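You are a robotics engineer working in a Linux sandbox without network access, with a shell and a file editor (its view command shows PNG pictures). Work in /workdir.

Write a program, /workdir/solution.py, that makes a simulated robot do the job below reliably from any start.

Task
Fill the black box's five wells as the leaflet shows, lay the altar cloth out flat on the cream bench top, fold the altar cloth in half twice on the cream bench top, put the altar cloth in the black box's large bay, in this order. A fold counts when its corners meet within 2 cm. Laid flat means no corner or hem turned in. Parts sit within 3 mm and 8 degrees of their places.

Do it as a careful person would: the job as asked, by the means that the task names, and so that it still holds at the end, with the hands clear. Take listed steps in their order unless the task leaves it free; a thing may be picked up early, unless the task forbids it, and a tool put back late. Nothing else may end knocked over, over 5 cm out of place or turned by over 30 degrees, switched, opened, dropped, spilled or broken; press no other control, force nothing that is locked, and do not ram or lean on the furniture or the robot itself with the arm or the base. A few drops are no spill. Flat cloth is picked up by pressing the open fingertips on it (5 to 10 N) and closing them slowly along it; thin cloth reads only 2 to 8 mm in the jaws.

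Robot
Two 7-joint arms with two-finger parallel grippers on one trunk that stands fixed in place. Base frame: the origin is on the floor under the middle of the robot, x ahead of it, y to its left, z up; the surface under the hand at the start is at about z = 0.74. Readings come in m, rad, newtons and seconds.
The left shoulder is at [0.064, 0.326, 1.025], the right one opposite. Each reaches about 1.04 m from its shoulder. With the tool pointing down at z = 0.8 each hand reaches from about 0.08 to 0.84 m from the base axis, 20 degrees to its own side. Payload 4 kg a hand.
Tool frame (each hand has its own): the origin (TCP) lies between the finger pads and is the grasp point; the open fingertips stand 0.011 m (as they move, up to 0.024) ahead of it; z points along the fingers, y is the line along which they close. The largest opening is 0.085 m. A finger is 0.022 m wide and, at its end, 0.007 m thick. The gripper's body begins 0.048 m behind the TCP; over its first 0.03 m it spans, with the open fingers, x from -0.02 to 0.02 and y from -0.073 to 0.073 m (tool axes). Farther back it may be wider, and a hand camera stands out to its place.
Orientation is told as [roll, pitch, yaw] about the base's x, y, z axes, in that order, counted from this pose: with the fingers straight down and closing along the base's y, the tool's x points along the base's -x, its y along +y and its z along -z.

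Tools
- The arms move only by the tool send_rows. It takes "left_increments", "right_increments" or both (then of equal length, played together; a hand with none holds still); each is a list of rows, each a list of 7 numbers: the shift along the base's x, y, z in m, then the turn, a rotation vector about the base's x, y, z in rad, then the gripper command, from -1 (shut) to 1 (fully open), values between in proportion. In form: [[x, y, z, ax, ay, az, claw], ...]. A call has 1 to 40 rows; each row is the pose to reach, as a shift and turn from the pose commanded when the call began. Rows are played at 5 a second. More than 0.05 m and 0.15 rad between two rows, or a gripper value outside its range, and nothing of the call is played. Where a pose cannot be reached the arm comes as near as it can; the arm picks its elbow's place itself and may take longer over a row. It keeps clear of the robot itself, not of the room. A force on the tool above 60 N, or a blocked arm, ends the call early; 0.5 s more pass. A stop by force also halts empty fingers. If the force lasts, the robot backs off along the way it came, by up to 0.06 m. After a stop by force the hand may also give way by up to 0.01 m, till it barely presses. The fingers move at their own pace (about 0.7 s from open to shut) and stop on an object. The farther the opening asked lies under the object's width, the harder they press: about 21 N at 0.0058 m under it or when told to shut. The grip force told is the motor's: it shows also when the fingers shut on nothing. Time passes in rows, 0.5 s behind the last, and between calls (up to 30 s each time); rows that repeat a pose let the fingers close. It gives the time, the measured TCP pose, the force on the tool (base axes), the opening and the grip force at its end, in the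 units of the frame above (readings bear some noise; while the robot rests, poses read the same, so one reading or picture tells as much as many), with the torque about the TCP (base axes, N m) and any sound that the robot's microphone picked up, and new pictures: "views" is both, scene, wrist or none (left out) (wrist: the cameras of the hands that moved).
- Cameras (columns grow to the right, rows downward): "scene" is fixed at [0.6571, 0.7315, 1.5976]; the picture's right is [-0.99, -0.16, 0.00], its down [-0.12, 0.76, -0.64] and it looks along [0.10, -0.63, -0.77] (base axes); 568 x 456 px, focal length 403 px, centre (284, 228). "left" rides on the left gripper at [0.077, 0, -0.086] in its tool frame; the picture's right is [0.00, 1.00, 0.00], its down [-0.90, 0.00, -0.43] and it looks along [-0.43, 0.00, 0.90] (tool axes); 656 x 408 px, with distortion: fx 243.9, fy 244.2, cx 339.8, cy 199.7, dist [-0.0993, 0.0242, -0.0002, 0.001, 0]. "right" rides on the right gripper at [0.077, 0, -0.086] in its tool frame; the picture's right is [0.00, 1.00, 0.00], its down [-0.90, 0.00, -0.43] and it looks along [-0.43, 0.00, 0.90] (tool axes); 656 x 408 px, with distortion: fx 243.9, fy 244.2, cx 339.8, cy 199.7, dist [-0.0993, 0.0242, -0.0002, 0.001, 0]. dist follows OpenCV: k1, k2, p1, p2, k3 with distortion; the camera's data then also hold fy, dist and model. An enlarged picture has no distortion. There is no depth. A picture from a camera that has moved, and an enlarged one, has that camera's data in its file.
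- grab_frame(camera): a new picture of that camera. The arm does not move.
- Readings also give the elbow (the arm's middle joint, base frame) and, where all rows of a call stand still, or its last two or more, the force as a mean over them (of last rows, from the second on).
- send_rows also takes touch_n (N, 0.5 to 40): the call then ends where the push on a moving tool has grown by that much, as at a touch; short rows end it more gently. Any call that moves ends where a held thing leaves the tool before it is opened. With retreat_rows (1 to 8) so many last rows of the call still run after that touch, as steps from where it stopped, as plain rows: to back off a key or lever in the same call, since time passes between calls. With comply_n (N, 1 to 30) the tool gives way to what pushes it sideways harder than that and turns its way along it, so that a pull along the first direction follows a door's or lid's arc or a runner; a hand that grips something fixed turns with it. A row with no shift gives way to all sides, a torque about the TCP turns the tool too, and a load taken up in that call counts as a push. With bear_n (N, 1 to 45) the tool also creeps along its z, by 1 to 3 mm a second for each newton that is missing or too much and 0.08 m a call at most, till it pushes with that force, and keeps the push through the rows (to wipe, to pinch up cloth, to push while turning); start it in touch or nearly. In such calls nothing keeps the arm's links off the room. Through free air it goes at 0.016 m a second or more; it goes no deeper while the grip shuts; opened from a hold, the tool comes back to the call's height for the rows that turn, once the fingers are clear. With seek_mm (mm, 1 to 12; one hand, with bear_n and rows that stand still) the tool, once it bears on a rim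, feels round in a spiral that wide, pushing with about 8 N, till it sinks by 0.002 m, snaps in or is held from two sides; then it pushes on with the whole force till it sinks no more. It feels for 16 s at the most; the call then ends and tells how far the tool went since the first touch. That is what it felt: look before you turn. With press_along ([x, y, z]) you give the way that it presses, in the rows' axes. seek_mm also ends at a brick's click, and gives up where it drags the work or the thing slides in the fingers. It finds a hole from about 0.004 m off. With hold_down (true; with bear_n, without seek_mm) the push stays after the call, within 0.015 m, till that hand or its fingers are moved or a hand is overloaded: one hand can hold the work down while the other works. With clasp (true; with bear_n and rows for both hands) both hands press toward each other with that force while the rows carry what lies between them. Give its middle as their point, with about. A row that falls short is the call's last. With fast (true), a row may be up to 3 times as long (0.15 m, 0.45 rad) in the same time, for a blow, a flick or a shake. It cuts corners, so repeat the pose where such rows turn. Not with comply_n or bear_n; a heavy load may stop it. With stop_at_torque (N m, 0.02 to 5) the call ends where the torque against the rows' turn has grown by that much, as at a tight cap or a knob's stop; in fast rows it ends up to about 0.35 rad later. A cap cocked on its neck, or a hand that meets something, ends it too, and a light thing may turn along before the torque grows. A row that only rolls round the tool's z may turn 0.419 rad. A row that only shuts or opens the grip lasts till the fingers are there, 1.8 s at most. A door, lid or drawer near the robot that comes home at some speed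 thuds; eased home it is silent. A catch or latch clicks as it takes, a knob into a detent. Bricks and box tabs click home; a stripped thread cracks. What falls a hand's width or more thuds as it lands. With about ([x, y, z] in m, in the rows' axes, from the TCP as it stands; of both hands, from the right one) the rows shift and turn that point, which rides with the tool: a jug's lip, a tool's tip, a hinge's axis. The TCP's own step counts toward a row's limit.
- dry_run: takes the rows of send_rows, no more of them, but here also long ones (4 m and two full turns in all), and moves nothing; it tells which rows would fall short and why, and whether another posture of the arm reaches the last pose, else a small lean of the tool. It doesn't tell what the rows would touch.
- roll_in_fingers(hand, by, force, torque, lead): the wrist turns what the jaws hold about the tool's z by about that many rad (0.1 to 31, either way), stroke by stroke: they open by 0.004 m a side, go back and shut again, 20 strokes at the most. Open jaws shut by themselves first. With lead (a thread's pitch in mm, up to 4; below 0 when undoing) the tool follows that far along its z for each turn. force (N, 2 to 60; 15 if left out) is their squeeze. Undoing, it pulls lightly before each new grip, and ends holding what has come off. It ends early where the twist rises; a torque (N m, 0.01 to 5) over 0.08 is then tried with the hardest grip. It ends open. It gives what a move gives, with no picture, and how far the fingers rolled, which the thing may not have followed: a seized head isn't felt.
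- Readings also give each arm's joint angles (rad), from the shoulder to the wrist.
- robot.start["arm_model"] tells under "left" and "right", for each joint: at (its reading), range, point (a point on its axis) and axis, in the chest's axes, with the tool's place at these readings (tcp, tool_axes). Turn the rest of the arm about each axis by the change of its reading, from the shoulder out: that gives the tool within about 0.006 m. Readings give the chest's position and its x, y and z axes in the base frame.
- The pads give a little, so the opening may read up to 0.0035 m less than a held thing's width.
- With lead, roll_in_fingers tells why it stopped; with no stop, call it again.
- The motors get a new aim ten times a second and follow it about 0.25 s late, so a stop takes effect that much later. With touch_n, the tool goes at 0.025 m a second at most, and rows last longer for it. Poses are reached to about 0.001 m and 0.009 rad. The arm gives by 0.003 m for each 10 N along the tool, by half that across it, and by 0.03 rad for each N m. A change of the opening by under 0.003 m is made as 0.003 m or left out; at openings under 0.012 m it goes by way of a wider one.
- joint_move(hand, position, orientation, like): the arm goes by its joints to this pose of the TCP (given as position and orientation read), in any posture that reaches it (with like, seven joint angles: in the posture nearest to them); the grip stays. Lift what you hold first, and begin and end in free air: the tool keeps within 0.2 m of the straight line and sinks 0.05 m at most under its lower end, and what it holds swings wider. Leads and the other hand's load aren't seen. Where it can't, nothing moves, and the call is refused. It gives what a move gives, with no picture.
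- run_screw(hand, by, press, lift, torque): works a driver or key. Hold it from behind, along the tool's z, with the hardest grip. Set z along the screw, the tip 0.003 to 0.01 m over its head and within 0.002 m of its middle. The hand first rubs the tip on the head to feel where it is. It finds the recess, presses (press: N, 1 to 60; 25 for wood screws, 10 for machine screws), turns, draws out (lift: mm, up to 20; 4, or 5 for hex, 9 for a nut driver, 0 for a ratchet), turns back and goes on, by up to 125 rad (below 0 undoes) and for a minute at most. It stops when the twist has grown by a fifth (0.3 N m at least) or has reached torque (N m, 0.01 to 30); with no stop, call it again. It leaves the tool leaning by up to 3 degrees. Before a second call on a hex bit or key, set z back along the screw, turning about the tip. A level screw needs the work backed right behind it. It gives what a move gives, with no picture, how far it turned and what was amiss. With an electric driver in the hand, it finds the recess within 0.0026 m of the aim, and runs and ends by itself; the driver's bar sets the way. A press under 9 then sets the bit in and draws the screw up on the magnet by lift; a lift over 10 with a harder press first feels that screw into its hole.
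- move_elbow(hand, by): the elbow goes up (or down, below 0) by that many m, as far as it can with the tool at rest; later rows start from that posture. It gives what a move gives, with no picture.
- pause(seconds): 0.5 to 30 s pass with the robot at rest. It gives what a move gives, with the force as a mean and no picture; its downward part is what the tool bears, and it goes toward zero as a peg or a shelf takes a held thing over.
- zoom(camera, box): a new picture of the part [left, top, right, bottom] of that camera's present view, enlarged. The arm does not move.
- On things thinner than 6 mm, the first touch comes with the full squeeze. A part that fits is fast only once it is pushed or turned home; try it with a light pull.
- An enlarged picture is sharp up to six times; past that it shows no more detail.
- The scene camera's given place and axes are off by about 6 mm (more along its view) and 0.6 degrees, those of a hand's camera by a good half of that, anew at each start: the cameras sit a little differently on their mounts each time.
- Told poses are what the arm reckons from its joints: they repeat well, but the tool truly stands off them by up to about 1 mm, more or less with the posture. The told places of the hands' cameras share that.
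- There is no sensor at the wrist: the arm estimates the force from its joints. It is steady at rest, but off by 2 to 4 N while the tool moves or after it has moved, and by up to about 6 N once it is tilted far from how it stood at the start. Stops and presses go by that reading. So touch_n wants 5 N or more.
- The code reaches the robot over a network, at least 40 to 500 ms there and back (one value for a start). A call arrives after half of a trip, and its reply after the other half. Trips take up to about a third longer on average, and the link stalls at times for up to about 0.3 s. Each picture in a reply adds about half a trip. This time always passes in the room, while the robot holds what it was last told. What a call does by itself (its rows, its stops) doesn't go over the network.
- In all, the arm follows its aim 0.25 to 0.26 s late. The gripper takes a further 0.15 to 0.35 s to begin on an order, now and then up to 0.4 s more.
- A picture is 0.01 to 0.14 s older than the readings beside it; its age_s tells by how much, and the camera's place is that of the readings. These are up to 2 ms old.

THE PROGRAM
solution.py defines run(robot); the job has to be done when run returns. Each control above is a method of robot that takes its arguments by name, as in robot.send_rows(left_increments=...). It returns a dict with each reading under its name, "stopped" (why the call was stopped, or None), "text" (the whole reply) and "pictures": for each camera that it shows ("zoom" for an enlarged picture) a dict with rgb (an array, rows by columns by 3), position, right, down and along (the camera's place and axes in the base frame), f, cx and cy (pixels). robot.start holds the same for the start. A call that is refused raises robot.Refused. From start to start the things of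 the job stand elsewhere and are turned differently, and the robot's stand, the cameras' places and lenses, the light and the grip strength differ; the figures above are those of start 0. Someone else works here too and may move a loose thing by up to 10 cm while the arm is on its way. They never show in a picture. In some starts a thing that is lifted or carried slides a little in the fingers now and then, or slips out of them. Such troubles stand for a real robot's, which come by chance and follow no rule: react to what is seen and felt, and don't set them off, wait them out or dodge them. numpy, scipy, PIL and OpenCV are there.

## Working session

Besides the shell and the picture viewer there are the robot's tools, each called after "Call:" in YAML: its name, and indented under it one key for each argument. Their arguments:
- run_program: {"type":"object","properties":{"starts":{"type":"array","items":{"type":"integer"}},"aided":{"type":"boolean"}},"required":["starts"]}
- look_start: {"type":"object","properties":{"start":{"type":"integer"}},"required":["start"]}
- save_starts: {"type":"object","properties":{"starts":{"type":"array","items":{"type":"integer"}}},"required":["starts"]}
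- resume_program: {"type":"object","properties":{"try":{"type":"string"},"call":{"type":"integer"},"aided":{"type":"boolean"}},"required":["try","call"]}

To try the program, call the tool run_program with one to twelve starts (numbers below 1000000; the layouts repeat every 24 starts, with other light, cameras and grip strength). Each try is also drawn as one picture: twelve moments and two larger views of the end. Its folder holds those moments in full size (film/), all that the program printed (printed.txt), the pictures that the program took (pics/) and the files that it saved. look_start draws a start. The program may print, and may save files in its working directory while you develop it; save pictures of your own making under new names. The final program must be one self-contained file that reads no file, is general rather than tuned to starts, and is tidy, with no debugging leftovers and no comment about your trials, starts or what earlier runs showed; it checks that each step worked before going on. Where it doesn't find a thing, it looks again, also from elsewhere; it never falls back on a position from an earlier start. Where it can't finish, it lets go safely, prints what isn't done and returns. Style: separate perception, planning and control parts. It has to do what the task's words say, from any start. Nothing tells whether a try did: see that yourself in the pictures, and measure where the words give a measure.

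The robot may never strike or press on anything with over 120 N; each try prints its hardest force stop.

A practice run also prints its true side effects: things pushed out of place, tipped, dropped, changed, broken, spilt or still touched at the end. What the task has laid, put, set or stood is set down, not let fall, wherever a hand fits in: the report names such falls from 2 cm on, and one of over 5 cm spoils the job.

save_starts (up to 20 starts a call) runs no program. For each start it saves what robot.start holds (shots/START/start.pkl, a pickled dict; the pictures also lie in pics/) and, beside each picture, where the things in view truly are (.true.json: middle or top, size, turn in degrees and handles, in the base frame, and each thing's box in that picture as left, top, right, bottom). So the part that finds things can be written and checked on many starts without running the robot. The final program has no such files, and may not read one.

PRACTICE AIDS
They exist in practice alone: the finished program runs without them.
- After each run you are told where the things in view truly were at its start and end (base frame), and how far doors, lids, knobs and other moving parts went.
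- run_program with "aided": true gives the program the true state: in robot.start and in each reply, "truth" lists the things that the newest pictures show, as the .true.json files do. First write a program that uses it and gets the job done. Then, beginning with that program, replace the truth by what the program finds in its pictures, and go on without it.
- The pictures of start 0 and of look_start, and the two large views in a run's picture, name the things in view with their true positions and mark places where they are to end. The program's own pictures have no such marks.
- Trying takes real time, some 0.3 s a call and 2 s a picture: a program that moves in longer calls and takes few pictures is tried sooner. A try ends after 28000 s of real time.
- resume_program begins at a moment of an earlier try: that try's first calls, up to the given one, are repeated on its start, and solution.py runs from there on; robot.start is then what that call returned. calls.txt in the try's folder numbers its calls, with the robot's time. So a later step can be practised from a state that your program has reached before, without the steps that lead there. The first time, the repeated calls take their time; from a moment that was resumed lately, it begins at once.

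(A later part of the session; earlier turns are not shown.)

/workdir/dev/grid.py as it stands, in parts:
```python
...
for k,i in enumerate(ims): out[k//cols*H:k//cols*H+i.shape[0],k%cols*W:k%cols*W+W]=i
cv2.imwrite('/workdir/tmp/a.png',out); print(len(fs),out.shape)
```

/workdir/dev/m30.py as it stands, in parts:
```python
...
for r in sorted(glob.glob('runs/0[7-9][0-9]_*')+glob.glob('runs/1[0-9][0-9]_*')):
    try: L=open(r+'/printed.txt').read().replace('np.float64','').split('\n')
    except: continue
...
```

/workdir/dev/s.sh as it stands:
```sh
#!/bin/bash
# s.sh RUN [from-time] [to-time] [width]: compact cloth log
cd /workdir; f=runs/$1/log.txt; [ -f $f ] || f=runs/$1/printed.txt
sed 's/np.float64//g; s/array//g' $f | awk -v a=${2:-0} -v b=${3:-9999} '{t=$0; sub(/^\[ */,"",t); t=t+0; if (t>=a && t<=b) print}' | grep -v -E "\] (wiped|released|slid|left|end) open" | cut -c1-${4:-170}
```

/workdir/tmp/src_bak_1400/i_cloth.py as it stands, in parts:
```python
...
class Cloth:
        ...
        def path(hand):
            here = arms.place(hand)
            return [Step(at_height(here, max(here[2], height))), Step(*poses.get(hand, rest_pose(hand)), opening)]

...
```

```bash
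cd /workdir && for s in 4 7 9; do echo == $s; dev/s.sh 088_start$s 135 400 150 | grep -v -E "inspect|take |grip |insert|SEATED|edge Frame|ledges|carry |^ |Trace|Zero"; done
```

```text
== 4
[140.7] check ['rose salt jar', 'incense tube', 'jade point', 'moon oil bottle', 'votive candle']
[150.2] survey open 0.33 top 0.812 (628 423 2) (646 276 1) (698 228 1) (849 380 1) 148 207 225 71 228 214
[150.2] flat? False 0.33 dep 0.089 (848 380 m0.7) (809 403 m0.7) (647 276 m1.0) (700 228 m1.0) (852 306 m0.7)
[150.2] wipe {'left': ([0.719, 0.249], [0.704, 0.066])}
[167.7] survey open 0.68 top 0.788 (639 443 1) (560 285 1) (700 43 1) (891 259 1) 177 405 312 280 332 288
[167.7] flat? False 0.65 dep 0.094 (640 439 m1.0) (563 285 m0.9) (701 44 m1.0) (890 259 m0.9)
[167.7] wipe {'left': ([0.59, 0.288], [0.583, 0.026]), 'right': ([0.705, 0.072], [0.864, 0.026])}
[184.2] survey open 0.99 top 0.755 (558 317 1) (572 2 1) (884 11 1) (874 308 1) 315 447 316 312 430 297
[184.2] flat? False 0.96 dep 0.008 (561 314 m1.0) (574 4 m0.7) (884 13 m0.8) (873 306 m0.9)
[184.2] wipe {'left': ([0.851, 0.288], [0.863, 0.307]), 'right': ([0.593, 0.025], [0.583, 0.026])}
[199.2] survey open 1.0 top 0.747 (564 320 1) (559 5 1) (872 6 1) (879 319 1) 315 440 315 313 448 313
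[199.2] flat? True 0.98 dep 0.003 (878 317 m0.9) (566 317 m1.0) (561 6 m0.7) (873 8 m0.8)
[199.2] fold 1 {'right': ([0.7206, 0.0295], 1.55, (0.35)), 'left': ([0.7256, 0.2914], -1.59, (0.35))} Frame(origin=([0.57626542, 0.03085976, 0.74     
[204.3] lies on [118, 126, 113, 0]
[219.4] eased [0.0019, 0.0029]
[222.6] hang open 0.1 top 0.923 (780 186 22) (764 -128 36) (790 -131 37) (793 183 23) 315 318 13 26 313 314
[226.1] laid open 0.49 top 0.765 (713 185 1) (709 -131 7) (710 -130 9) (716 185 3) 316 315 4 2 316 315
[233.0] survey open 0.52 top 0.769 (712 185 1) (710 -131 7) (710 -130 9) (715 184 3) 316 315 4 2 315 314
[233.0] neat? [0.3209, 0.1279, 0.3162, 0.1581] 0.0143 gaps [0.0, 0.0, 0.0, 0.0] [[0.5569, 0.1842], [0.5866, -0.1353], [0.7144, -0.1312], [0.715, 0.185
[233.0] AGAIN after 1
[235.7] survey open 0.52 top 0.769 (712 185 1) (710 -131 7) (710 -130 9) (715 184 3) 316 315 4 2 315 314
[235.7] flat? False 0.49 dep 0.015 (715 184 m0.9) (558 185 m1.0) (576 -123 m0.5) (714 -132 m1.0)
[253.7] eased [0.0024]
[259.4] hang open 0.15 top 1.195 (684 -103 274) (683 -171 121) (682 -169 161) (765 -136 370) 167 131 130 40 264 227
[264.9] laid open 0.42 top 0.778 (664 237 1) (721 -22 11) (697 7 6) (732 178 25) 265 232 93 38 201 176
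[272.5] survey open 0.42 top 0.777 (664 237 1) (721 -22 11) (697 7 6) (733 175 23) 265 232 95 38 198 173
[272.5] flat? False 0.41 dep 0.044 (720 315 m1.0) (578 28 m0.9) (725 -24 m0.7)
[287.3] eased [0.0019]
[292.1] hang open 0.12 top 1.182 (727 -224 307) (673 -169 94) (683 -170 106) (670 -192 311) 227 213 65 16 218 207
[297.5] laid open 0.31 top 0.779 (754 144 1) (677 11 1) (672 3 1) (780 177 1) 154 163 42 9 195 205
[303.7] survey open 0.32 top 0.778 (755 144 1) (677 11 1) (672 3 1) (780 176 1) 154 164 41 9 195 204
[303.7] flat? False 0.30 dep 0.063 (780 177 m0.9) (622 -17 m0.7) (716 -11 m1.0)
[321.1] eased [0.0029]
[328.5] hang open 0.13 top 1.188 (741 -165 114) (730 -107 299) (761 -116 334) (663 -180 131) 194 226 81 48 195 234
[333.9] laid open 0.43 top 0.773 (775 -26 1) (740 179 1) (734 199 17) (627 29 1) 208 229 158 26 188 202
[344.3] survey open 0.43 top 0.775 (777 -23 1) (740 182 1) (733 202 16) (625 33 1) 208 230 162 26 188 201
[344.3] flat? False 0.41 dep 0.082 (696 304 m0.6) (627 32 m0.9) (664 -6 m0.7) (778 -22 m1.0)
[362.8] eased [0.0019]
[367.2] hang open 0.1 top 1.192 (697 299 432) (737 354 187) (672 340 63) (720 382 182) 254 372 264 141 33 135
[372.6] laid open 0.31 top 0.79 (700 -123 11) (797 86 10) (690 210 1) (753 133 1) 230 333 262 164 65 99
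[377.9] survey open 0.31 top 0.791 (690 -121 1) (797 86 10) (690 211 1) (753 133 1) 233 332 262 165 65 100
[377.9] flat? False 0.28 dep 0.077 (801 87 m0.8) (632 202 m0.7) (691 -119 m0.8)
[396.0] eased [0.0029]
== 7
[160.1] seek 0.0007 TRUE [0.718, -0.47, 0.788] tilt 0 yaw -61.0 z [0.752, 0.824]
[189.0] check ['rose salt jar', 'jade point', 'votive candle', 'incense tube', 'moon oil bottle']
[198.8] survey open 0.33 top 0.812 (628 423 2) (646 275 1) (698 228 1) (849 380 1) 149 207 225 70 229 214
[198.8] flat? False 0.33 dep 0.218 (806 400 m0.6) (645 275 m1.0) (699 227 m1.0) (850 304 m0.7) (846 378 m0.7)
[198.8] wipe {'left': ([0.718, 0.248], [0.702, 0.065])}
[217.6] survey open 0.68 top 0.788 (635 439 1) (569 284 1) (695 44 1) (901 276 1) 168 400 312 271 332 310
[217.6] flat? False 0.65 dep 0.119 (635 433 m1.0) (571 281 m0.8) (697 43 m0.8) (899 274 m0.9)
[217.6] wipe {'left': ([0.599, 0.286], [0.582, 0.042]), 'right': ([0.703, 0.071], [0.862, 0.043])}
[235.0] survey open 0.99 top 0.75 (550 322 1) (579 9 1) (886 27 1) (865 332 1) 314 447 315 308 431 306
[235.0] flat? True 0.95 dep 0.007 (860 328 m0.9) (553 317 m1.0) (581 9 m0.6) (885 29 m0.7)
[235.0] fold 1 {'right': ([0.7266, 0.0422], 1.65, (0.5)), 'left': ([0.707, 0.2956], -1.49, (0.35))} Frame(origin=([0.78096712, 0.00267158, 0.74      ]
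[241.3] lies on [137, 125, 140, 0]
[256.3] eased [0.0027, 0.0023]
[260.0] hang open 0.14 top 0.922 (583 177 40) (569 -137 28) (580 -151 25) (614 157 39) 315 328 37 18 298 310
[263.9] laid open 0.46 top 0.766 (655 177 1) (644 -138 1) (647 -148 1) (692 160 1) 315 325 41 10 302 311
[271.4] survey open 0.5 top 0.758 (644 170 1) (645 -140 1) (648 -150 1) (681 156 1) 310 320 40 10 298 308
[271.4] neat? [0.3236, 0.1336, 0.3157, 0.1593] 0.0083 gaps [0.0, 0.0, 0.0085, 0.007] [[0.805, -0.1446], [0.7774, 0.1778], [0.6445, 0.1638], [0.6458, -
[271.4] AGAIN after 1
[274.4] survey open 0.5 top 0.758 (644 170 1) (645 -140 1) (648 -150 1) (681 156 1) 310 320 40 10 298 308
[274.4] flat? False 0.49 dep 0.009 (778 173 m0.6) (644 167 m1.0) (649 -150 m0.6) (803 -148 m1.0)
[293.9] eased [0.0032]
[299.1] hang open 0.13 top 1.182 (691 -178 426) (752 -244 176) (643 -261 40) (675 -207 163) 266 398 265 175 86 138
[304.4] laid open 0.5 top 0.773 (687 245 19) (701 -21 1) (589 -174 7) (702 29 1) 267 430 217 190 50 232
[310.8] survey open 0.52 top 0.772 (699 251 1) (700 -22 1) (588 -174 7) (702 29 1) 273 439 222 189 51 233
[310.8] flat? False 0.48 dep 0.069 (593 -177 m0.8)
[310.8] spread 0.375 {'right': ([0.609, -0.146], 1.08, (0.35)), 'left': ([0.695, 0.213], -1.59, (0.35))}
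[331.9] eased [0.0027, 0.0036]
[335.5] stretched 0.374 [([ 1.9, -2.7,  1.5]), ([-2. , -0.6, -0.3])] [0.0036, 0.0027]
[335.5]  open 0.3 top 0.855 (714 253 100) (721 10 12) (602 -173 94) (687 33 1) 259 441 243 233 42 241
[338.9] hang open 0.19 top 1.014 (552 257 254) (539 58 86) (542 -183 254) (527 41 78) 261 440 280 294 22 285
[343.7] laid open 0.41 top 0.769 (820 261 12) (647 61 1) (815 -180 4) (642 44 4) 265 441 281 294 18 283
[350.6] survey open 0.46 top 0.769 (815 257 1) (647 61 1) (823 -187 1) (642 43 4) 258 444 275 304 19 293
[350.6] flat? False 0.43 dep 0.091 (644 42 m0.7) (826 -185 m0.5)
[350.6] spread 0.245 {'left': ([0.679, 0.044], 0.05, (0.35)), 'right': ([0.817, -0.152], 1.31, (0.6))}
[370.5] eased [0.0, 0.004]
[379.7] survey open 0.46 top 0.769 (776 254 1) (642 32 1) (837 -187 12) (643 26 4) 259 445 264 293 7 288
[379.7] flat? False 0.43 dep 0.086 (841 -189 m0.8)
[379.7] spread 0.245 {'left': ([0.783, 0.218], -1.37, (0.35)), 'right': ([0.677, 0.032], 0.03, (0.35))}
== 9
[140.7] seek 0.0009 TRUE [0.661, -0.466, 0.788] tilt 0 yaw -60.0 z [0.752, 0.824]
[163.8] check ['rose salt jar', 'votive candle', 'jade point', 'incense tube', 'moon oil bottle']
[173.1] survey open 0.33 top 0.812 (578 373 2) (596 225 1) (648 178 1) (799 330 1) 149 207 225 70 229 214
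[173.1] flat? False 0.32 dep 0.074 (581 374 m0.3) (597 227 m0.9) (650 180 m1.0) (802 254 m0.7) (800 329 m0.8)
[173.1] wipe {'right': ([0.67, 0.2], [0.654, 0.013])}
[186.5] survey open 0.68 top 0.781 (587 388 1) (525 241 1) (650 -16 1) (847 214 1) 160 409 313 286 323 303
[186.5] flat? False 0.65 dep 0.113 (848 214 m0.9) (591 386 m1.0) (529 243 m0.9) (651 -13 m0.8)
[186.5] wipe {'left': ([0.557, 0.245], [0.533, 0.069]), 'right': ([0.656, 0.015], [0.814, 0.068])}
[201.2] survey open 0.81 top 0.765 (525 319 1) (551 38 1) (838 34 1) (834 263 1) 282 423 314 287 362 229
[201.2] flat? False 0.78 dep 0.036 (833 263 m0.8) (529 318 m1.0) (532 56 m0.3) (553 42 m0.5) (838 36 m0.7)
[201.2] wipe {'right': ([0.558, 0.07], [0.533, 0.024]), 'left': ([0.809, 0.249], [0.814, 0.304])}
[215.0] survey open 0.89 top 0.76 (516 293 1) (517 -2 1) (812 3 1) (822 307 1) 295 414 306 295 434 304
[215.0] flat? False 0.87 dep 0.018 (823 306 m1.0) (519 292 m1.0) (520 1 m0.8) (811 4 m0.8)
[215.0] wipe {'right': ([0.793, 0.026], [0.814, 0.008]), 'left': ([0.539, 0.272], [0.534, 0.289])}
[228.7] survey open 0.99 top 0.754 (513 303 1) (521 -3 1) (832 -11 1) (826 303 1) 306 448 313 311 432 314
[228.7] flat? True 0.96 dep 0.006 (827 302 m0.9) (516 302 m1.0) (523 -0 m0.8) (832 -8 m0.9)
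[228.7] fold 1 {'right': ([0.6778, 0.02], 1.58, (0.35)), 'left': ([0.676, 0.2784], -1.56, (0.35))} Frame(origin=([ 0.52655418, -0.00087499,  0.74     
[233.4] lies on [111, 137, 121, 0]
[247.6] eased [0.0024, 0.0028]
[250.3] hang open 0.17 top 0.93 (723 151 19) (697 -158 39) (833 -128 76) (739 146 20) 311 305 17 144 307 295
[253.2] laid open 0.48 top 0.772 (665 151 1) (656 -164 5) (662 -165 8) (663 150 3) 315 316 3 7 314 315
[259.6] survey open 0.5 top 0.769 (664 151 1) (665 -165 5) (671 -166 8) (663 150 3) 316 317 2 7 315 316
[259.6] neat? [0.3121, 0.1414, 0.317, 0.1485] 0.0078 gaps [0.0, 0.0, 0.0, 0.0035] [[0.5155, 0.1473], [0.5342, -0.1642], [0.6756, -0.1663], [0.6639, 0.
[270.5] slid right [0.001, 0.0005, -0.007] [3.1, 0.5, 4.7]
[276.0] survey open 0.48 top 0.769 (472 68 -8) (784 54 4) (784 60 7) (472 67 -2) 313 312 6 7 312 312
[276.0] fit [0.6267, -0.012, 0.0106] [0.0049, 0.0075, 0.0089]
[286.8] flap right 0.0028 [-2.2, 0.1, 1.9] [1.229, 1.04, 0.124, 2.157, 2.053, 0.929, -1.682]
[286.8]  open 0.48 top 0.77 (465 66 8) (782 54 4) (783 60 7) (468 66 8) 317 318 3 7 314 315
[290.2] lifted True 0.0024 [0.337, 0.806, -0.503, 1.274, 0.651, 0.977, 0.583]
[290.2]  open 0.29 top 0.896 (575 44 142) (783 54 4) (783 60 7) (579 50 138) 250 248 8 7 244 243
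[292.9] laid True 0.0024 [-2.0, -0.4, 0.2] [0.346, 1.22, -0.473, 0.724, 0.642, 1.073, 0.846]
[292.9]  open 0.25 top 0.786 (748 67 44) (784 55 6) (784 62 8) (763 68 33) 54 51 19 7 37 33
[305.5] survey open 0.25 top 0.787 (775 72 8) (785 56 1) (784 63 3) (778 70 5) 20 14 5 7 16 9
[305.5] neat? [0.1553, 0.1616, 0.1653, 0.1571] 0.0058 gaps [0.0065, 0.007] [[0.7831, 0.0714], [0.6278, 0.0673], [0.6314, -0.0942], [0.7965, -0.0851]]
[305.5] beyond False
[305.5] AGAIN after 2
[308.7] survey open 0.25 top 0.787 (775 72 8) (785 56 1) (784 63 3) (778 70 5) 20 14 5 7 16 9
[308.7] flat? False 0.25 dep 0.007 (779 73 m0.6) (628 64 m0.7) (635 -94 m0.9) (794 -76 m0.8)
[325.2] eased [0.0024]
[330.1] hang open 0.14 top 1.196 (661 314 307) (628 296 237) (659 290 231) (660 297 268) 79 80 43 32 45 38
[335.2] laid open 0.23 top 0.797 (650 -14 26) (632 18 9) (660 28 1) (651 9 17) 40 50 25 31 22 26
[341.4] survey open 0.26 top 0.788 (646 -13 24) (632 19 8) (658 30 1) (648 10 11) 38 50 26 29 19 24
[343.6] survey open 0.26 top 0.788 (646 -13 24) (632 19 8) (658 30 1) (648 10 11) 38 50 26 29 19 24
[343.6] flat? False 0.24 dep 0.014 (750 -79 m1.0) (661 29 m0.5) (542 -103 m0.9)
[355.4] eased [0.0041]
[360.9] hang open 0.13 top 1.209 (599 -149 363) (649 -269 162) (613 -258 166) (628 -175 364) 239 226 39 38 224 215
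[366.2] laid open 0.31 top 0.79 (599 176 1) (647 -65 1) (616 -52 1) (664 173 1) 246 229 65 34 239 230
[372.6] survey open 0.32 top 0.79 (599 177 1) (647 -66 1) (616 -53 1) (664 173 1) 248 231 65 34 240 231
[372.6] flat? False 0.31 dep 0.090 (647 265 m0.5) (602 220 m0.3) (649 -64 m0.5)
[390.9] eased [0.0024]
[395.1] hang open 0.18 top 1.213 (641 296 246) (656 261 415) (644 332 215) (682 377 122) 173 48 154 213 316 110
```

```bash
cd /workdir && for s in 3 4 7 9; do grep -n zoom runs/088_start$s/calls.txt | awk -v s=$s '{printf "%s ", $0; print ""}' | cut -c1-60 | sed -n '1,200p' | awk '{print}' | tail -n +1 > tmp/z$s.txt; done; head -3 runs/088_start3/calls.txt; grep -n -E " (17[0-9]|20[0-9])\.[0-9]" runs/088_start3/calls.txt | cut -c1-120; ls runs/088_start3/pics | grep zoom.png | tr '\n' ' '
```

```text
1 7.8 s joint_move
2 16.0 s joint_move
3 18.4 s send_rows
92:92 171.3 s send_rows
93:93 175.5 s send_rows
94:94 175.7 s grab_frame
95:95 176.0 s zoom
104:104 202.2 s send_rows
105:105 206.4 s send_rows
106:106 206.6 s grab_frame
107:107 206.9 s zoom
014_zoom.png 031_zoom.png 047_zoom.png 063_zoom.png 079_zoom.png 099_zoom.png 109_zoom.png 118_zoom.png 133_zoom.png 142_zoom.png 145_zoom.png 160_zoom.png 173_zoom.png 186_zoom.png 198_zoom.png 211_zoom.png 223_zoom.png 236_zoom.png 248_zoom.png 
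```

```bash
cd /workdir && for s in 4 7 9; do ls runs/088_start$s/pics | grep zoom.png | sed 's/_zoom.png//' | tr '\n' ' '; echo; done; cat > dev/z.py <<'E'
import sys,glob,os,cv2,numpy as np
# z.py cols width RUN:first:count ...   zooms of cloth (index from the first purple one)
cols=int(sys.argv[1]); W=int(sys.argv[2]); ims=[]
for spec in sys.argv[3:]:
    run,a,n=spec.split(':'); L=[]
    for f in sorted(glob.glob(f'/workdir/runs/{run}/pics/*_zoom.png')):
        im=cv2.imread(f); h=cv2.cvtColor(im,cv2.COLOR_BGR2HSV)
        if ((h[...,0]>120)&(h[...,0]<152)&(h[...,1]>70)).mean()>0.06: L.append((f,im))
    a=int(a); L=L[a:] 
    for f,im in L[:int(n)]:
        k=W/im.shape[1]; im=cv2.resize(im,(W,int(im.shape[0]*k)),interpolation=cv2.INTER_AREA)
        cv2.putText(im,run.split('start')[-1]+' '+os.path.basename(f)[:3],(3,14),0,0.5,(0,0,255),1); ims.append(im)
H=max(i.shape[0] for i in ims); out=np.zeros(((len(ims)+cols-1)//cols*H,cols*W,3),np.uint8)
for k,i in enumerate(ims): out[k//cols*H:k//cols*H+i.shape[0],k%cols*W:k%cols*W+W]=i
cv2.imwrite('/workdir/tmp/a.png',out); print(len(ims),out.shape)
E
python3 dev/z.py 4 470 088_start3:2:2 088_start4:3:2 088_start7:2:2 088_start9:4:4 088_start5:2:2
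```

```text
015 031 048 064 080 103 113 122 131 146 149 162 175 189 201 214 226 238 250 
015 032 049 066 097 119 129 138 152 156 169 184 195 209 218 227 236 244 255 
015 031 047 063 094 116 125 135 144 153 167 176 187 191 203 207 219 231 246 260 271 
12 (885, 1880, 3)
```

View /workdir/tmp/a.png

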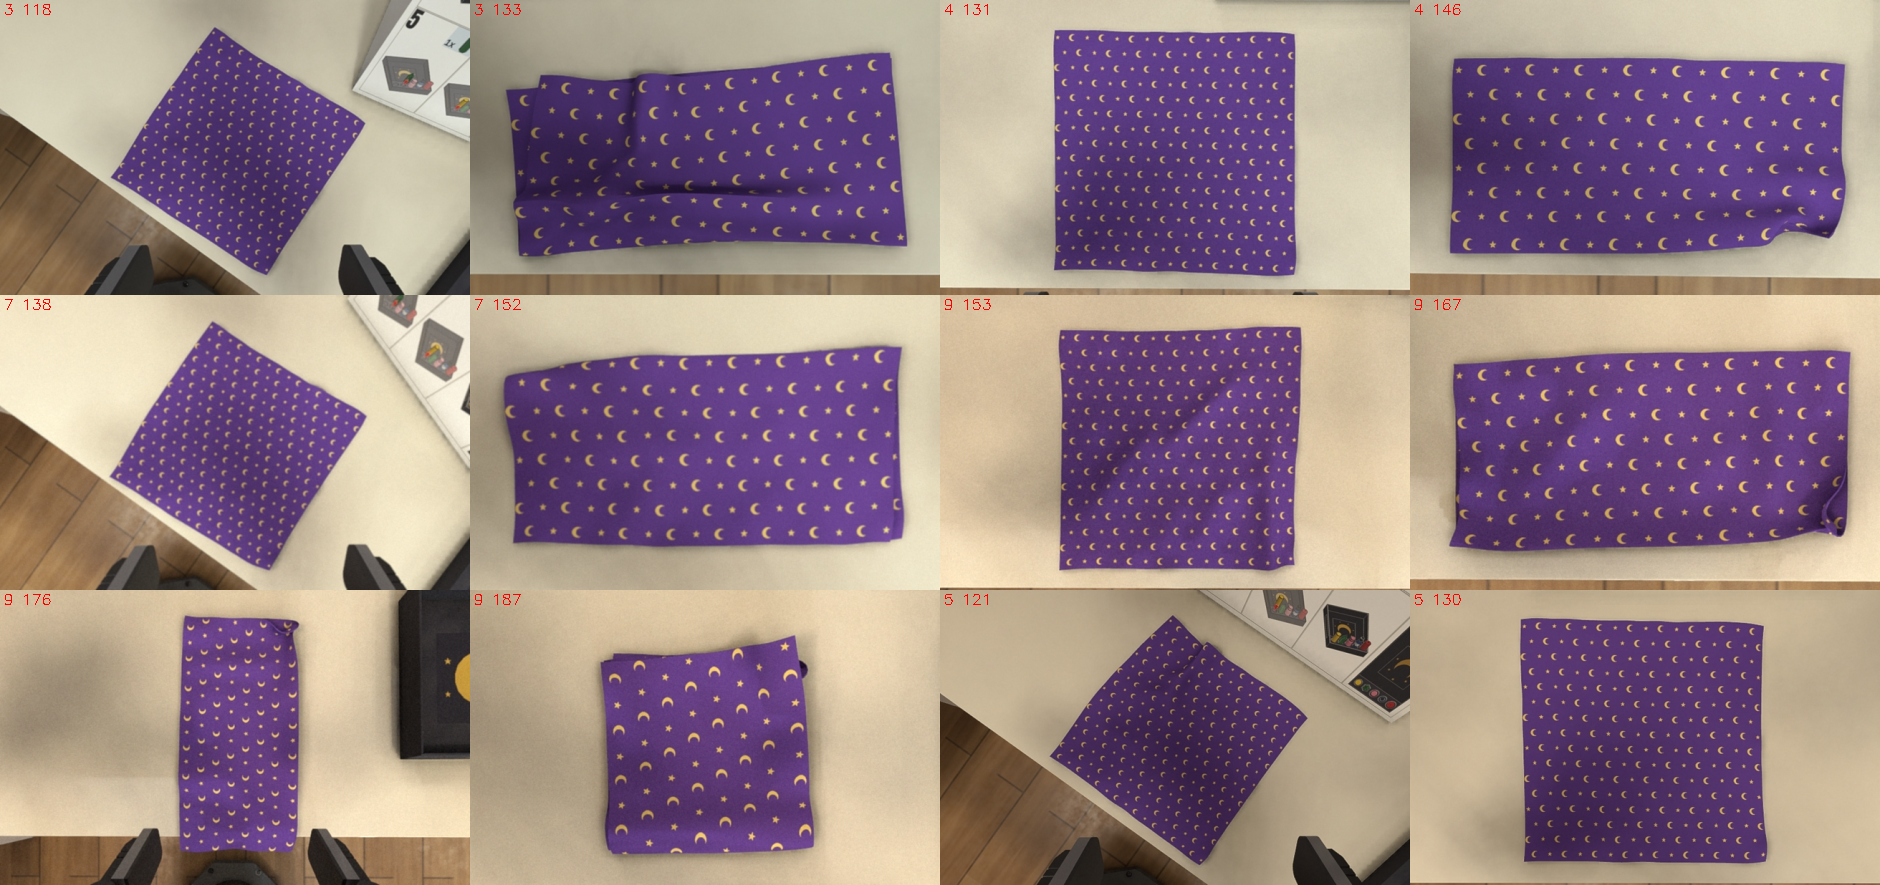

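```bash
cd /workdir && for d in 088_start{0,2,3,4,5,7,8,9,10,12,13,15} 086_start{1,11,19}; do echo "== $d"; sed 's/np.float64//g; s/array//g' runs/$d/printed.txt | awk '/survey open/{s=$0} /fold 1/{if(!n){print s; print substr($0,1,110); n=1; k=0}} n==1&&/eased|hang|stop/{print} n==1&&/survey/{print; n=2}' | cut -c9-130; done; cat dev/m30.py | head -40
```

```text
== 088_start0
survey open 0.99 top 0.749 (513 393 1) (507 79 1) (819 82 1) (827 393 1) 314 436 314 312 448 311
fold 1 {'right': ([0.6663, 0.1064], 1.54, (0.35)), 'left': ([0.6738, 0.3637], -1.6, (0.35))} Frame(ori
eased [0.0024, 0.0027]
hang open 0.09 top 0.925 (705 156 29) (730 -157 27) (732 -152 25) (747 161 28) 314 309 42 6 318 313
released open 0.53 top 0.748 (662 156 1) (659 -159 8) (661 -155 8) (663 159 2) 315 311 3 4 318 314
survey open 0.53 top 0.748 (662 156 1) (659 -159 8) (661 -155 8) (663 159 2) 315 311 3 4 318 314
== 088_start2
survey open 1.0 top 0.748 (569 271 1) (563 -42 1) (874 -44 1) (884 270 1) 313 438 315 311 448 314
fold 1 {'right': ([0.7226, -0.0185], 1.54, (0.35)), 'left': ([0.73, 0.2436], -1.6, (0.35))} Frame(orig
eased [0.0028, 0.0025]
hang open 0.1 top 0.924 (764 155 25) (758 -156 30) (775 -156 29) (784 158 24) 311 311 20 17 315 314
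released open 0.52 top 0.75 (713 158 1) (710 -158 7) (713 -154 8) (715 160 2) 316 312 3 5 318 314
survey open 0.52 top 0.75 (713 158 1) (710 -158 7) (713 -154 8) (715 160 2) 316 312 3 5 318 314
== 088_start3
survey open 1.0 top 0.748 (554 315 1) (574 1 1) (884 14 1) (869 321 1) 315 447 315 310 435 307
fold 1 {'right': ([0.731, 0.0326], 1.63, (0.5)), 'left': ([0.7166, 0.2886], -1.51, (0.35))} Frame(orig
eased [0.0023, 0.0023]
hang open 0.14 top 0.925 (774 167 26) (751 -147 32) (782 -146 30) (781 138 32) 315 313 30 31 287 284
released open 0.49 top 0.773 (692 171 3) (716 -144 5) (719 -142 6) (705 143 1) 316 314 31 4 287 285
survey open 0.49 top 0.773 (692 171 3) (716 -144 5) (719 -142 6) (705 143 1) 316 314 31 4 287 285
== 088_start4
survey open 1.0 top 0.747 (564 320 1) (559 5 1) (872 6 1) (879 319 1) 315 440 315 313 448 313
fold 1 {'right': ([0.7206, 0.0295], 1.55, (0.35)), 'left': ([0.7256, 0.2914], -1.59, (0.35))} Frame(or
eased [0.0019, 0.0029]
hang open 0.1 top 0.923 (780 186 22) (764 -128 36) (790 -131 37) (793 183 23) 315 318 13 26 313 314
released open 0.52 top 0.769 (712 185 1) (710 -131 7) (710 -130 9) (715 184 3) 316 315 4 2 315 314
survey open 0.52 top 0.769 (712 185 1) (710 -131 7) (710 -130 9) (715 184 3) 316 315 4 2 315 314
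== 088_start5
survey open 0.99 top 0.747 (568 322 1) (569 6 1) (875 9 1) (884 326 1) 316 438 316 306 449 317
fold 1 {'right': ([0.7242, 0.0322], 1.56, (0.35)), 'left': ([0.7281, 0.2955], -1.59, (0.35))} Frame(or
eased [0.0022, 0.0025]
hang open 0.12 top 0.922 (764 165 27) (775 -144 20) (780 -158 33) (781 156 24) 309 323 19 20 300 314
released open 0.51 top 0.759 (701 171 2) (715 -144 8) (707 -156 7) (713 160 1) 315 327 16 14 304 316
survey open 0.51 top 0.759 (701 171 2) (715 -144 8) (707 -156 7) (713 160 1) 315 327 16 14 304 316
== 088_start7
survey open 0.99 top 0.75 (550 322 1) (579 9 1) (886 27 1) (865 332 1) 314 447 315 308 431 306
fold 1 {'right': ([0.7266, 0.0422], 1.65, (0.5)), 'left': ([0.707, 0.2956], -1.49, (0.35))} Frame(orig
eased [0.0027, 0.0023]
hang open 0.14 top 0.922 (583 177 40) (569 -137 28) (580 -151 25) (614 157 39) 315 328 37 18 298 310
released open 0.5 top 0.758 (644 170 1) (645 -140 1) (648 -150 1) (681 156 1) 310 320 40 10 298 308
survey open 0.5 top 0.758 (644 170 1) (645 -140 1) (648 -150 1) (681 156 1) 310 320 40 10 298 308
== 088_start8
survey open 0.99 top 0.751 (511 399 1) (507 89 1) (817 95 1) (824 404 1) 310 431 313 310 447 309
fold 1 {'right': ([0.6636, 0.1175], 1.54, (0.35)), 'left': ([0.6708, 0.3736], -1.6, (0.35))} Frame(ori
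eased [0.0024, 0.0024]
hang open 0.08 top 0.925 (710 186 28) (729 -127 28) (736 -124 26) (728 191 27) 314 311 19 8 318 315
released open 0.52 top 0.753 (662 186 1) (660 -129 8) (661 -125 8) (663 190 2) 315 311 4 4 319 315
survey open 0.52 top 0.753 (662 186 1) (660 -129 8) (661 -125 8) (663 190 2) 315 311 4 4 319 315
== 088_start9
survey open 0.99 top 0.754 (513 303 1) (521 -3 1) (832 -11 1) (826 303 1) 306 448 313 311 432 314
fold 1 {'right': ([0.6778, 0.02], 1.58, (0.35)), 'left': ([0.676, 0.2784], -1.56, (0.35))} Frame(origi
eased [0.0024, 0.0028]
hang open 0.17 top 0.93 (723 151 19) (697 -158 39) (833 -128 76) (739 146 20) 311 305 17 144 307 295
released open 0.5 top 0.769 (664 151 1) (665 -165 5) (671 -166 8) (663 150 3) 316 317 2 7 315 316
survey open 0.5 top 0.769 (664 151 1) (665 -165 5) (671 -166 8) (663 150 3) 316 317 2 7 315 316
== 088_start10
survey open 0.99 top 0.75 (574 317 1) (572 3 1) (881 12 1) (887 324 1) 314 433 313 309 450 312
fold 1 {'right': ([0.7292, 0.0338], 1.55, (0.5)), 'left': ([0.734, 0.2926], -1.59, (0.35))} Frame(orig
eased [0.0023, 0.0028]
hang open 0.12 top 0.929 (768 151 24) (760 -160 38) (780 -165 42) (791 149 24) 311 317 23 21 311 315
released open 0.51 top 0.758 (709 156 1) (706 -161 7) (709 -161 10) (716 154 1) 317 317 7 4 315 315
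survey open 0.51 top 0.758 (709 156 1) (706 -161 7) (709 -161 10) (716 154 1) 317 317 7 4 315 315
== 088_start12
survey open 1.0 top 0.748 (517 337 1) (513 21 1) (827 24 1) (831 338 1) 316 441 314 314 449 314
fold 1 {'right': ([0.6726, 0.0477], 1.55, (0.35)), 'left': ([0.6781, 0.3083], -1.59, (0.35))} Frame(or
eased [0.0028, 0.0028]
hang open 0.09 top 0.926 (699 216 31) (719 -97 28) (730 -94 27) (730 221 28) 314 312 32 11 318 315
released open 0.53 top 0.756 (657 222 1) (658 -95 8) (660 -92 8) (663 221 2) 317 314 6 4 316 313
survey open 0.53 top 0.756 (657 222 1) (658 -95 8) (660 -92 8) (663 221 2) 317 314 6 4 316 313
== 088_start13
survey open 1.0 top 0.748 (520 336 1) (514 20 1) (829 14 3) (835 331 1) 316 446 315 315 447 317
fold 1 {'right': ([0.6729, 0.0431], 1.54, (0.35)), 'left': ([0.6807, 0.3061], -1.6, (0.35))} Frame(ori
eased [0.0029, 0.0029]
hang open 0.09 top 0.923 (721 157 25) (722 -159 27) (734 -161 24) (754 156 27) 316 318 33 13 317 318
released open 0.53 top 0.749 (662 158 1) (660 -159 5) (663 -159 7) (664 158 2) 317 317 2 4 317 317
survey open 0.53 top 0.749 (662 158 1) (660 -159 5) (663 -159 7) (664 158 2) 317 317 2 4 317 317
== 088_start15
survey open 1.0 top 0.748 (513 332 1) (511 16 1) (823 18 1) (828 330 1) 316 441 315 312 446 312
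fold 1 {'right': ([0.6695, 0.0419], 1.55, (0.35)), 'left': ([0.674, 0.3037], -1.59, (0.35))} Frame(ori
eased [0.0027, 0.0024]
hang open 0.11 top 0.925 (719 161 27) (736 -154 27) (741 -154 27) (763 159 29) 315 316 44 5 314 314
released open 0.54 top 0.75 (660 159 1) (660 -157 7) (660 -156 8) (663 158 2) 316 315 3 1 315 314
survey open 0.54 top 0.75 (660 159 1) (660 -157 7) (660 -156 8) (663 158 2) 316 315 3 1 315 314
== 086_start1
survey open 0.99 top 0.749 (561 314 1) (560 2 1) (870 7 1) (875 319 1) 312 436 314 310 447 312
fold 1 {'right': ([0.7169, 0.0272], 1.55, (0.35)), 'left': ([0.7225, 0.2885], -1.59, (0.35))} Frame(or
eased [0.0029, 0.0025]
hang open 0.13 top 0.925 (776 216 21) (798 -98 34) (800 -102 34) (782 213 20) 315 319 7 4 312 316
released open 0.53 top 0.758 (708 219 1) (711 -97 7) (711 -99 10) (713 217 2) 316 318 5 4 314 316
survey open 0.53 top 0.758 (708 219 1) (711 -97 7) (711 -99 10) (713 217 2) 316 318 5 4 314 316
== 086_start11
survey open 1.0 top 0.747 (520 336 1) (513 21 1) (827 17 1) (836 331 1) 315 443 316 314 448 314
fold 1 {'right': ([0.6723, 0.044], 1.54, (0.35)), 'left': ([0.6806, 0.3079], -1.6, (0.35))} Frame(orig
eased [0.0029, 0.0029]
hang open 0.08 top 0.925 (711 183 24) (708 -131 30) (732 -131 29) (736 180 25) 314 315 25 24 312 311
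released open 0.52 top 0.749 (660 185 1) (657 -130 7) (660 -129 9) (663 185 3) 315 314 4 4 315 314
survey open 0.52 top 0.749 (660 185 1) (657 -130 7) (660 -129 9) (663 185 3) 315 314 4 4 315 314
== 086_start19
survey open 1.0 top 0.748 (514 320 1) (509 5 1) (822 4 1) (829 316 1) 315 441 315 313 446 312
fold 1 {'right': ([0.6694, 0.0278], 1.55, (0.35)), 'left': ([0.6749, 0.2891], -1.59, (0.35))} Frame(or
eased [0.0029, 0.0024]
hang open 0.12 top 0.928 (724 162 25) (731 -154 36) (733 -157 39) (749 157 26) 316 319 26 5 312 315
released open 0.51 top 0.753 (660 162 1) (659 -154 7) (660 -154 9) (663 160 2) 316 316 4 2 314 314
survey open 0.51 top 0.753 (660 162 1) (659 -154 7) (660 -154 9) (663 160 2) 316 316 4 2 314 314
import re,glob,sys,numpy as np
for r in sorted(glob.glob('runs/0[7-9][0-9]_*')+glob.glob('runs/1[0-9][0-9]_*')):
    try: L=open(r+'/printed.txt').read().replace('np.float64','').split('\n')
    except: continue
    def cs(l):
        v=re.findall(r'\((-?[\d.]+) (-?[\d.]+) (-?[\d.]+)\)',l); v=np.array(v,float)
        if len(v) and np.abs(v).max()<3: v=(v-[0,0,.74])*1000
        return v
    last=None
    for i,l in enumerate(L):
        if ' survey open' in l: last=cs(l)
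        if '] fold 1' in l and last is not None:
            nxt=[m for m in L[i+1:i+7] if ' hang open' in m]; rel=[m for m in L[i+1:i+9] if ' released open' in m]
            if not nxt or not rel: continue
            P={h:(np.array(eval(p))*1000,float(f),float(le)) for h,p,f,le in re.findall(r"'(\w+)': \((\[.*?\]), (-?[\d.]+), \(?(-?[\d.]+)",l)}
            yaw=float(re.search(r'yaw=\(?(-?[\d.e-]+)',l).group(1)); t=np.array([np.cos(yaw),np.sin(yaw)]); a=np.array([-t[1],t[0]])
            c=last[:,:2]; mid=c.mean(0); H=cs(nxt[0]); R=cs(rel[0])
            out=[]
            for side in (1,-1):
                k=[j for j in range(4) if side*((c[j]-mid)@a)>0]; k.sort(key=lambda j:(c[j]-mid)@t)  # top (near goal), bottom
                h=min(P,key=lambda h:np.linalg.norm(P[h][0]-c[k].mean(0))); p=P[h][0]
                e=(p-c[k].mean(0))
                out.append('%s f%.1f l%.2f pinch t%+.1f in%.0f shear%+.0f | hang dz%+.0f da%+.0f z%.0f | laid dt%+.0f da%+.0f'%(h[0],P[h][1],P[h][2],e@t,-side*(e@a),(c[k[1]]-c[k[0]])@a,H[k[0],2]-H[k[1],2],(H[k[1],:2]-H[k[0],:2])@a,H[k,2].mean(),(R[k[1],:2]-R[k[0],:2])@t,(R[k[1],:2]-R[k[0],:2])@a))
            print(r[5:]); print('   '+'\n   '.join(out))
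```

```bash
cd /workdir && for s in 3 4 7 9; do t=$(grep -m1 "lies on" runs/088_start$s/printed.txt | sed 's/\[ *//; s/\].*//'); echo "== $s $t"; awk -v t=$t '$2>t-1 && $2<t+26' runs/088_start$s/calls.txt | tr '\n' ';'; echo; grep -m1 "fold 1" runs/088_start$s/printed.txt | sed 's/np.float64//g'; done; cat src/g_eyes.py; sed -n 1,200p src/b_reach.py
```

```text
== 3 180.9
96 180.9 s send_rows;97 181.1 s grab_frame;98 182.8 s send_rows;99 184.3 s send_rows;100 193.0 s send_rows;101 194.4 s send_rows;102 197.3 s send_rows;103 199.9 s send_rows;104 202.2 s send_rows;105 206.4 s send_rows;106 206.6 s grab_frame;
[175.5] fold 1 {'right': ([0.731, 0.0326], 1.63, (0.5)), 'left': ([0.7166, 0.2886], -1.51, (0.35))} Frame(origin=array([0.57584415, 0.00217538, 0.74      ]), yaw=(0.0037776995322811053))
== 4 204.3
106 204.3 s send_rows;107 204.6 s grab_frame;108 207.3 s send_rows;109 208.8 s send_rows;110 217.6 s send_rows;111 219.4 s send_rows;112 222.6 s send_rows;113 226.1 s send_rows;114 228.2 s send_rows;
[199.2] fold 1 {'right': ([0.7206, 0.0295], 1.55, (0.35)), 'left': ([0.7256, 0.2914], -1.59, (0.35))} Frame(origin=array([0.57626542, 0.03085976, 0.74      ]), yaw=(0.0014918975134308751))
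== 7 241.3
111 241.3 s send_rows;112 241.6 s grab_frame;113 243.6 s send_rows;114 245.4 s send_rows;115 254.1 s send_rows;116 256.3 s send_rows;117 260.0 s send_rows;118 263.9 s send_rows;119 267.1 s send_rows;
[235.0] fold 1 {'right': ([0.7266, 0.0422], 1.65, (0.5)), 'left': ([0.707, 0.2956], -1.49, (0.35))} Frame(origin=array([0.78096712, 0.00267158, 0.74      ]), yaw=(3.145013506799293))
== 9 233.4
127 233.4 s send_rows;128 233.6 s grab_frame;129 236.1 s send_rows;130 237.6 s send_rows;131 246.3 s send_rows;132 247.6 s send_rows;133 250.3 s send_rows;134 253.2 s send_rows;135 255.4 s send_rows;
[228.7] fold 1 {'right': ([0.6778, 0.02], 1.58, (0.35)), 'left': ([0.676, 0.2784], -1.56, (0.35))} Frame(origin=array([ 0.52655418, -0.00087499,  0.74      ]), yaw=(-0.0016617302928708545))

class Eyes:
    """Takes pictures with the hands' cameras and keeps what is known about these."""

    def __init__(self, robot, arms):
        self.robot, self.arms = robot, arms
        self.mount = {hand: np.zeros(6) for hand in HANDS}
        self.lens = {hand: robot.start["pictures"][hand] for hand in HANDS}
        self.white = {hand: bench_colour(self.lens[hand]["rgb"]) for hand in HANDS}
        self.seat = {}
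        for hand in HANDS:
            view, axes = View(self.lens[hand]), arms.axes(hand)
            self.seat[hand] = axes.T @ (view.origin - arms.place(hand)), axes.T @ view.axes

    def view(self, hand, picture):
        return View(picture, self.mount[hand], self.white[hand])

    def expected(self, hand):
        """The camera as it stands now, without a new picture."""
        shift, axes = (self.arms.axes(hand) @ part for part in self.seat[hand])
        return self.view(hand, {**self.lens[hand], "position": self.arms.place(hand) + shift,
                                "right": axes[:, 0], "down": axes[:, 1], "along": axes[:, 2]})

    def look(self, hand, rebalance=False):
        """A new picture. With `rebalance` the bench top in it sets the camera's white."""
        picture = self.robot.grab_frame(camera=hand)["pictures"][hand]
        if rebalance:
            self.white[hand] = bench_colour(picture["rgb"])
        return self.view(hand, picture)

    def close_up(self, hand, points, margin):
        """An enlarged picture that holds these points with a margin in metres round them."""
        camera = self.expected(hand)
        points = np.reshape(points, (-1, 3))
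        pixels, margin = camera.project(points), margin / camera.pixel_size(points.mean(0))
        low, high = pixels.min(0) - margin, pixels.max(0) + margin
        half = min(max(np.max((high - low) / camera.size), 1 / 6), 1) * camera.size / 2
        middle = np.clip((low + high) / 2, half, camera.size - half)
        box = [int(v) for v in (*(middle - half), *(middle + half))]
        return self.view(hand, self.robot.zoom(camera=hand, box=box)["pictures"]["zoom"])

# ======================================================================================
# Planning: reach
# ======================================================================================

SHOULDER = {"left": np.array([0.06, 0.33, 1.025]), "right": np.array([0.06, -0.33, 1.025])}
OUTWARD = {"left": 1.0, "right": -1.0}
WRIST_TO_TCP, UPPER_ARM, FOREARM = 0.3095, 0.42, 0.314
CAMERA_SEAT = np.array([0.077, 0.0, -0.086])
PLUMB_LEAN = 0.445  # the lean at which a hand's camera looks straight down


def nearer_hand(point):
    return min(HANDS, key=lambda hand: span(point, SHOULDER[hand]))


def rest_pose(hand):
    return SHOULDER[hand] + [0.38, 0.1 * OUTWARD[hand], 0.0], tool(0.0, 0.2)


def wrist_offset(hand, at, axes):
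    return at - WRIST_TO_TCP * axes[:, 2] - SHOULDER[hand]


def forearm_bearing(hand, at, axes):
    return bearing(wrist_offset(hand, at, axes) + 0.05 * heading(0.0)) - 0.25 * OUTWARD[hand]


def free_facing(hand, at, axes, facing):
    """The same facing, counted within the last joint's range."""
    middle = forearm_bearing(hand, at, axes)
    return middle + wrap(facing - middle)


def forearm_way(wrist):
    """The forearm's direction, elbow up, with the wrist at this offset from the shoulder."""
    length, level = np.linalg.norm(wrist), np.hypot(wrist[0], wrist[1])
    dip = np.arccos(np.clip((length ** 2 + FOREARM ** 2 - UPPER_ARM ** 2) / (2 * length * FOREARM), -1, 1))
    slope = np.arctan2(wrist[2], level) - dip
    return np.array([wrist[0] / level * np.cos(slope), wrist[1] / level * np.cos(slope), np.sin(slope)])


def spare_reach(hand, at, axes, most_twist=2.6):
    """The room in metres that the pose leaves to the arm's nearest limit; below 0 it is out of reach."""
    wrist = wrist_offset(hand, at, axes)
    length = np.linalg.norm(wrist)
    if length > UPPER_ARM + FOREARM:
        return UPPER_ARM + FOREARM - 0.004 - length
    bend = np.arccos(np.clip(forearm_way(wrist) @ axes[:, 2], -1, 1))
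    twist = abs(wrap(swing_and_facing(axes)[1] - forearm_bearing(hand, at, axes)))
    return min(UPPER_ARM + FOREARM - 0.004 - length, length - 0.27, 0.2 * (2.0 - bend), 0.2 * (most_twist - twist))


def easy_posture(hand, at):
    inward = -OUTWARD[hand] * bearing(at - SHOULDER[hand])
    return [inward - 0.4, 0.6, -0.6, 1.4, 0.3, 1.5, -0.4]


def viewpoint(hand, target, distance, facings, leans=(PLUMB_LEAN, 0.6, 0.75, 0.9, 1.05, 1.2), ahead=0.0):
    """The first pose in reach whose camera has the target at this distance, `ahead` rad above its axis."""
    for lean, facing in itertools.product(leans, facings):
        axes = tool(facing, lean)
        slant = lean - PLUMB_LEAN + ahead
        camera = target + distance * (np.cos(slant) * UP - np.sin(slant) * heading(facing))
        at = camera - axes @ CAMERA_SEAT
        if spare_reach(hand, at, axes) > 0.005:
            return at, axes
    return None
```

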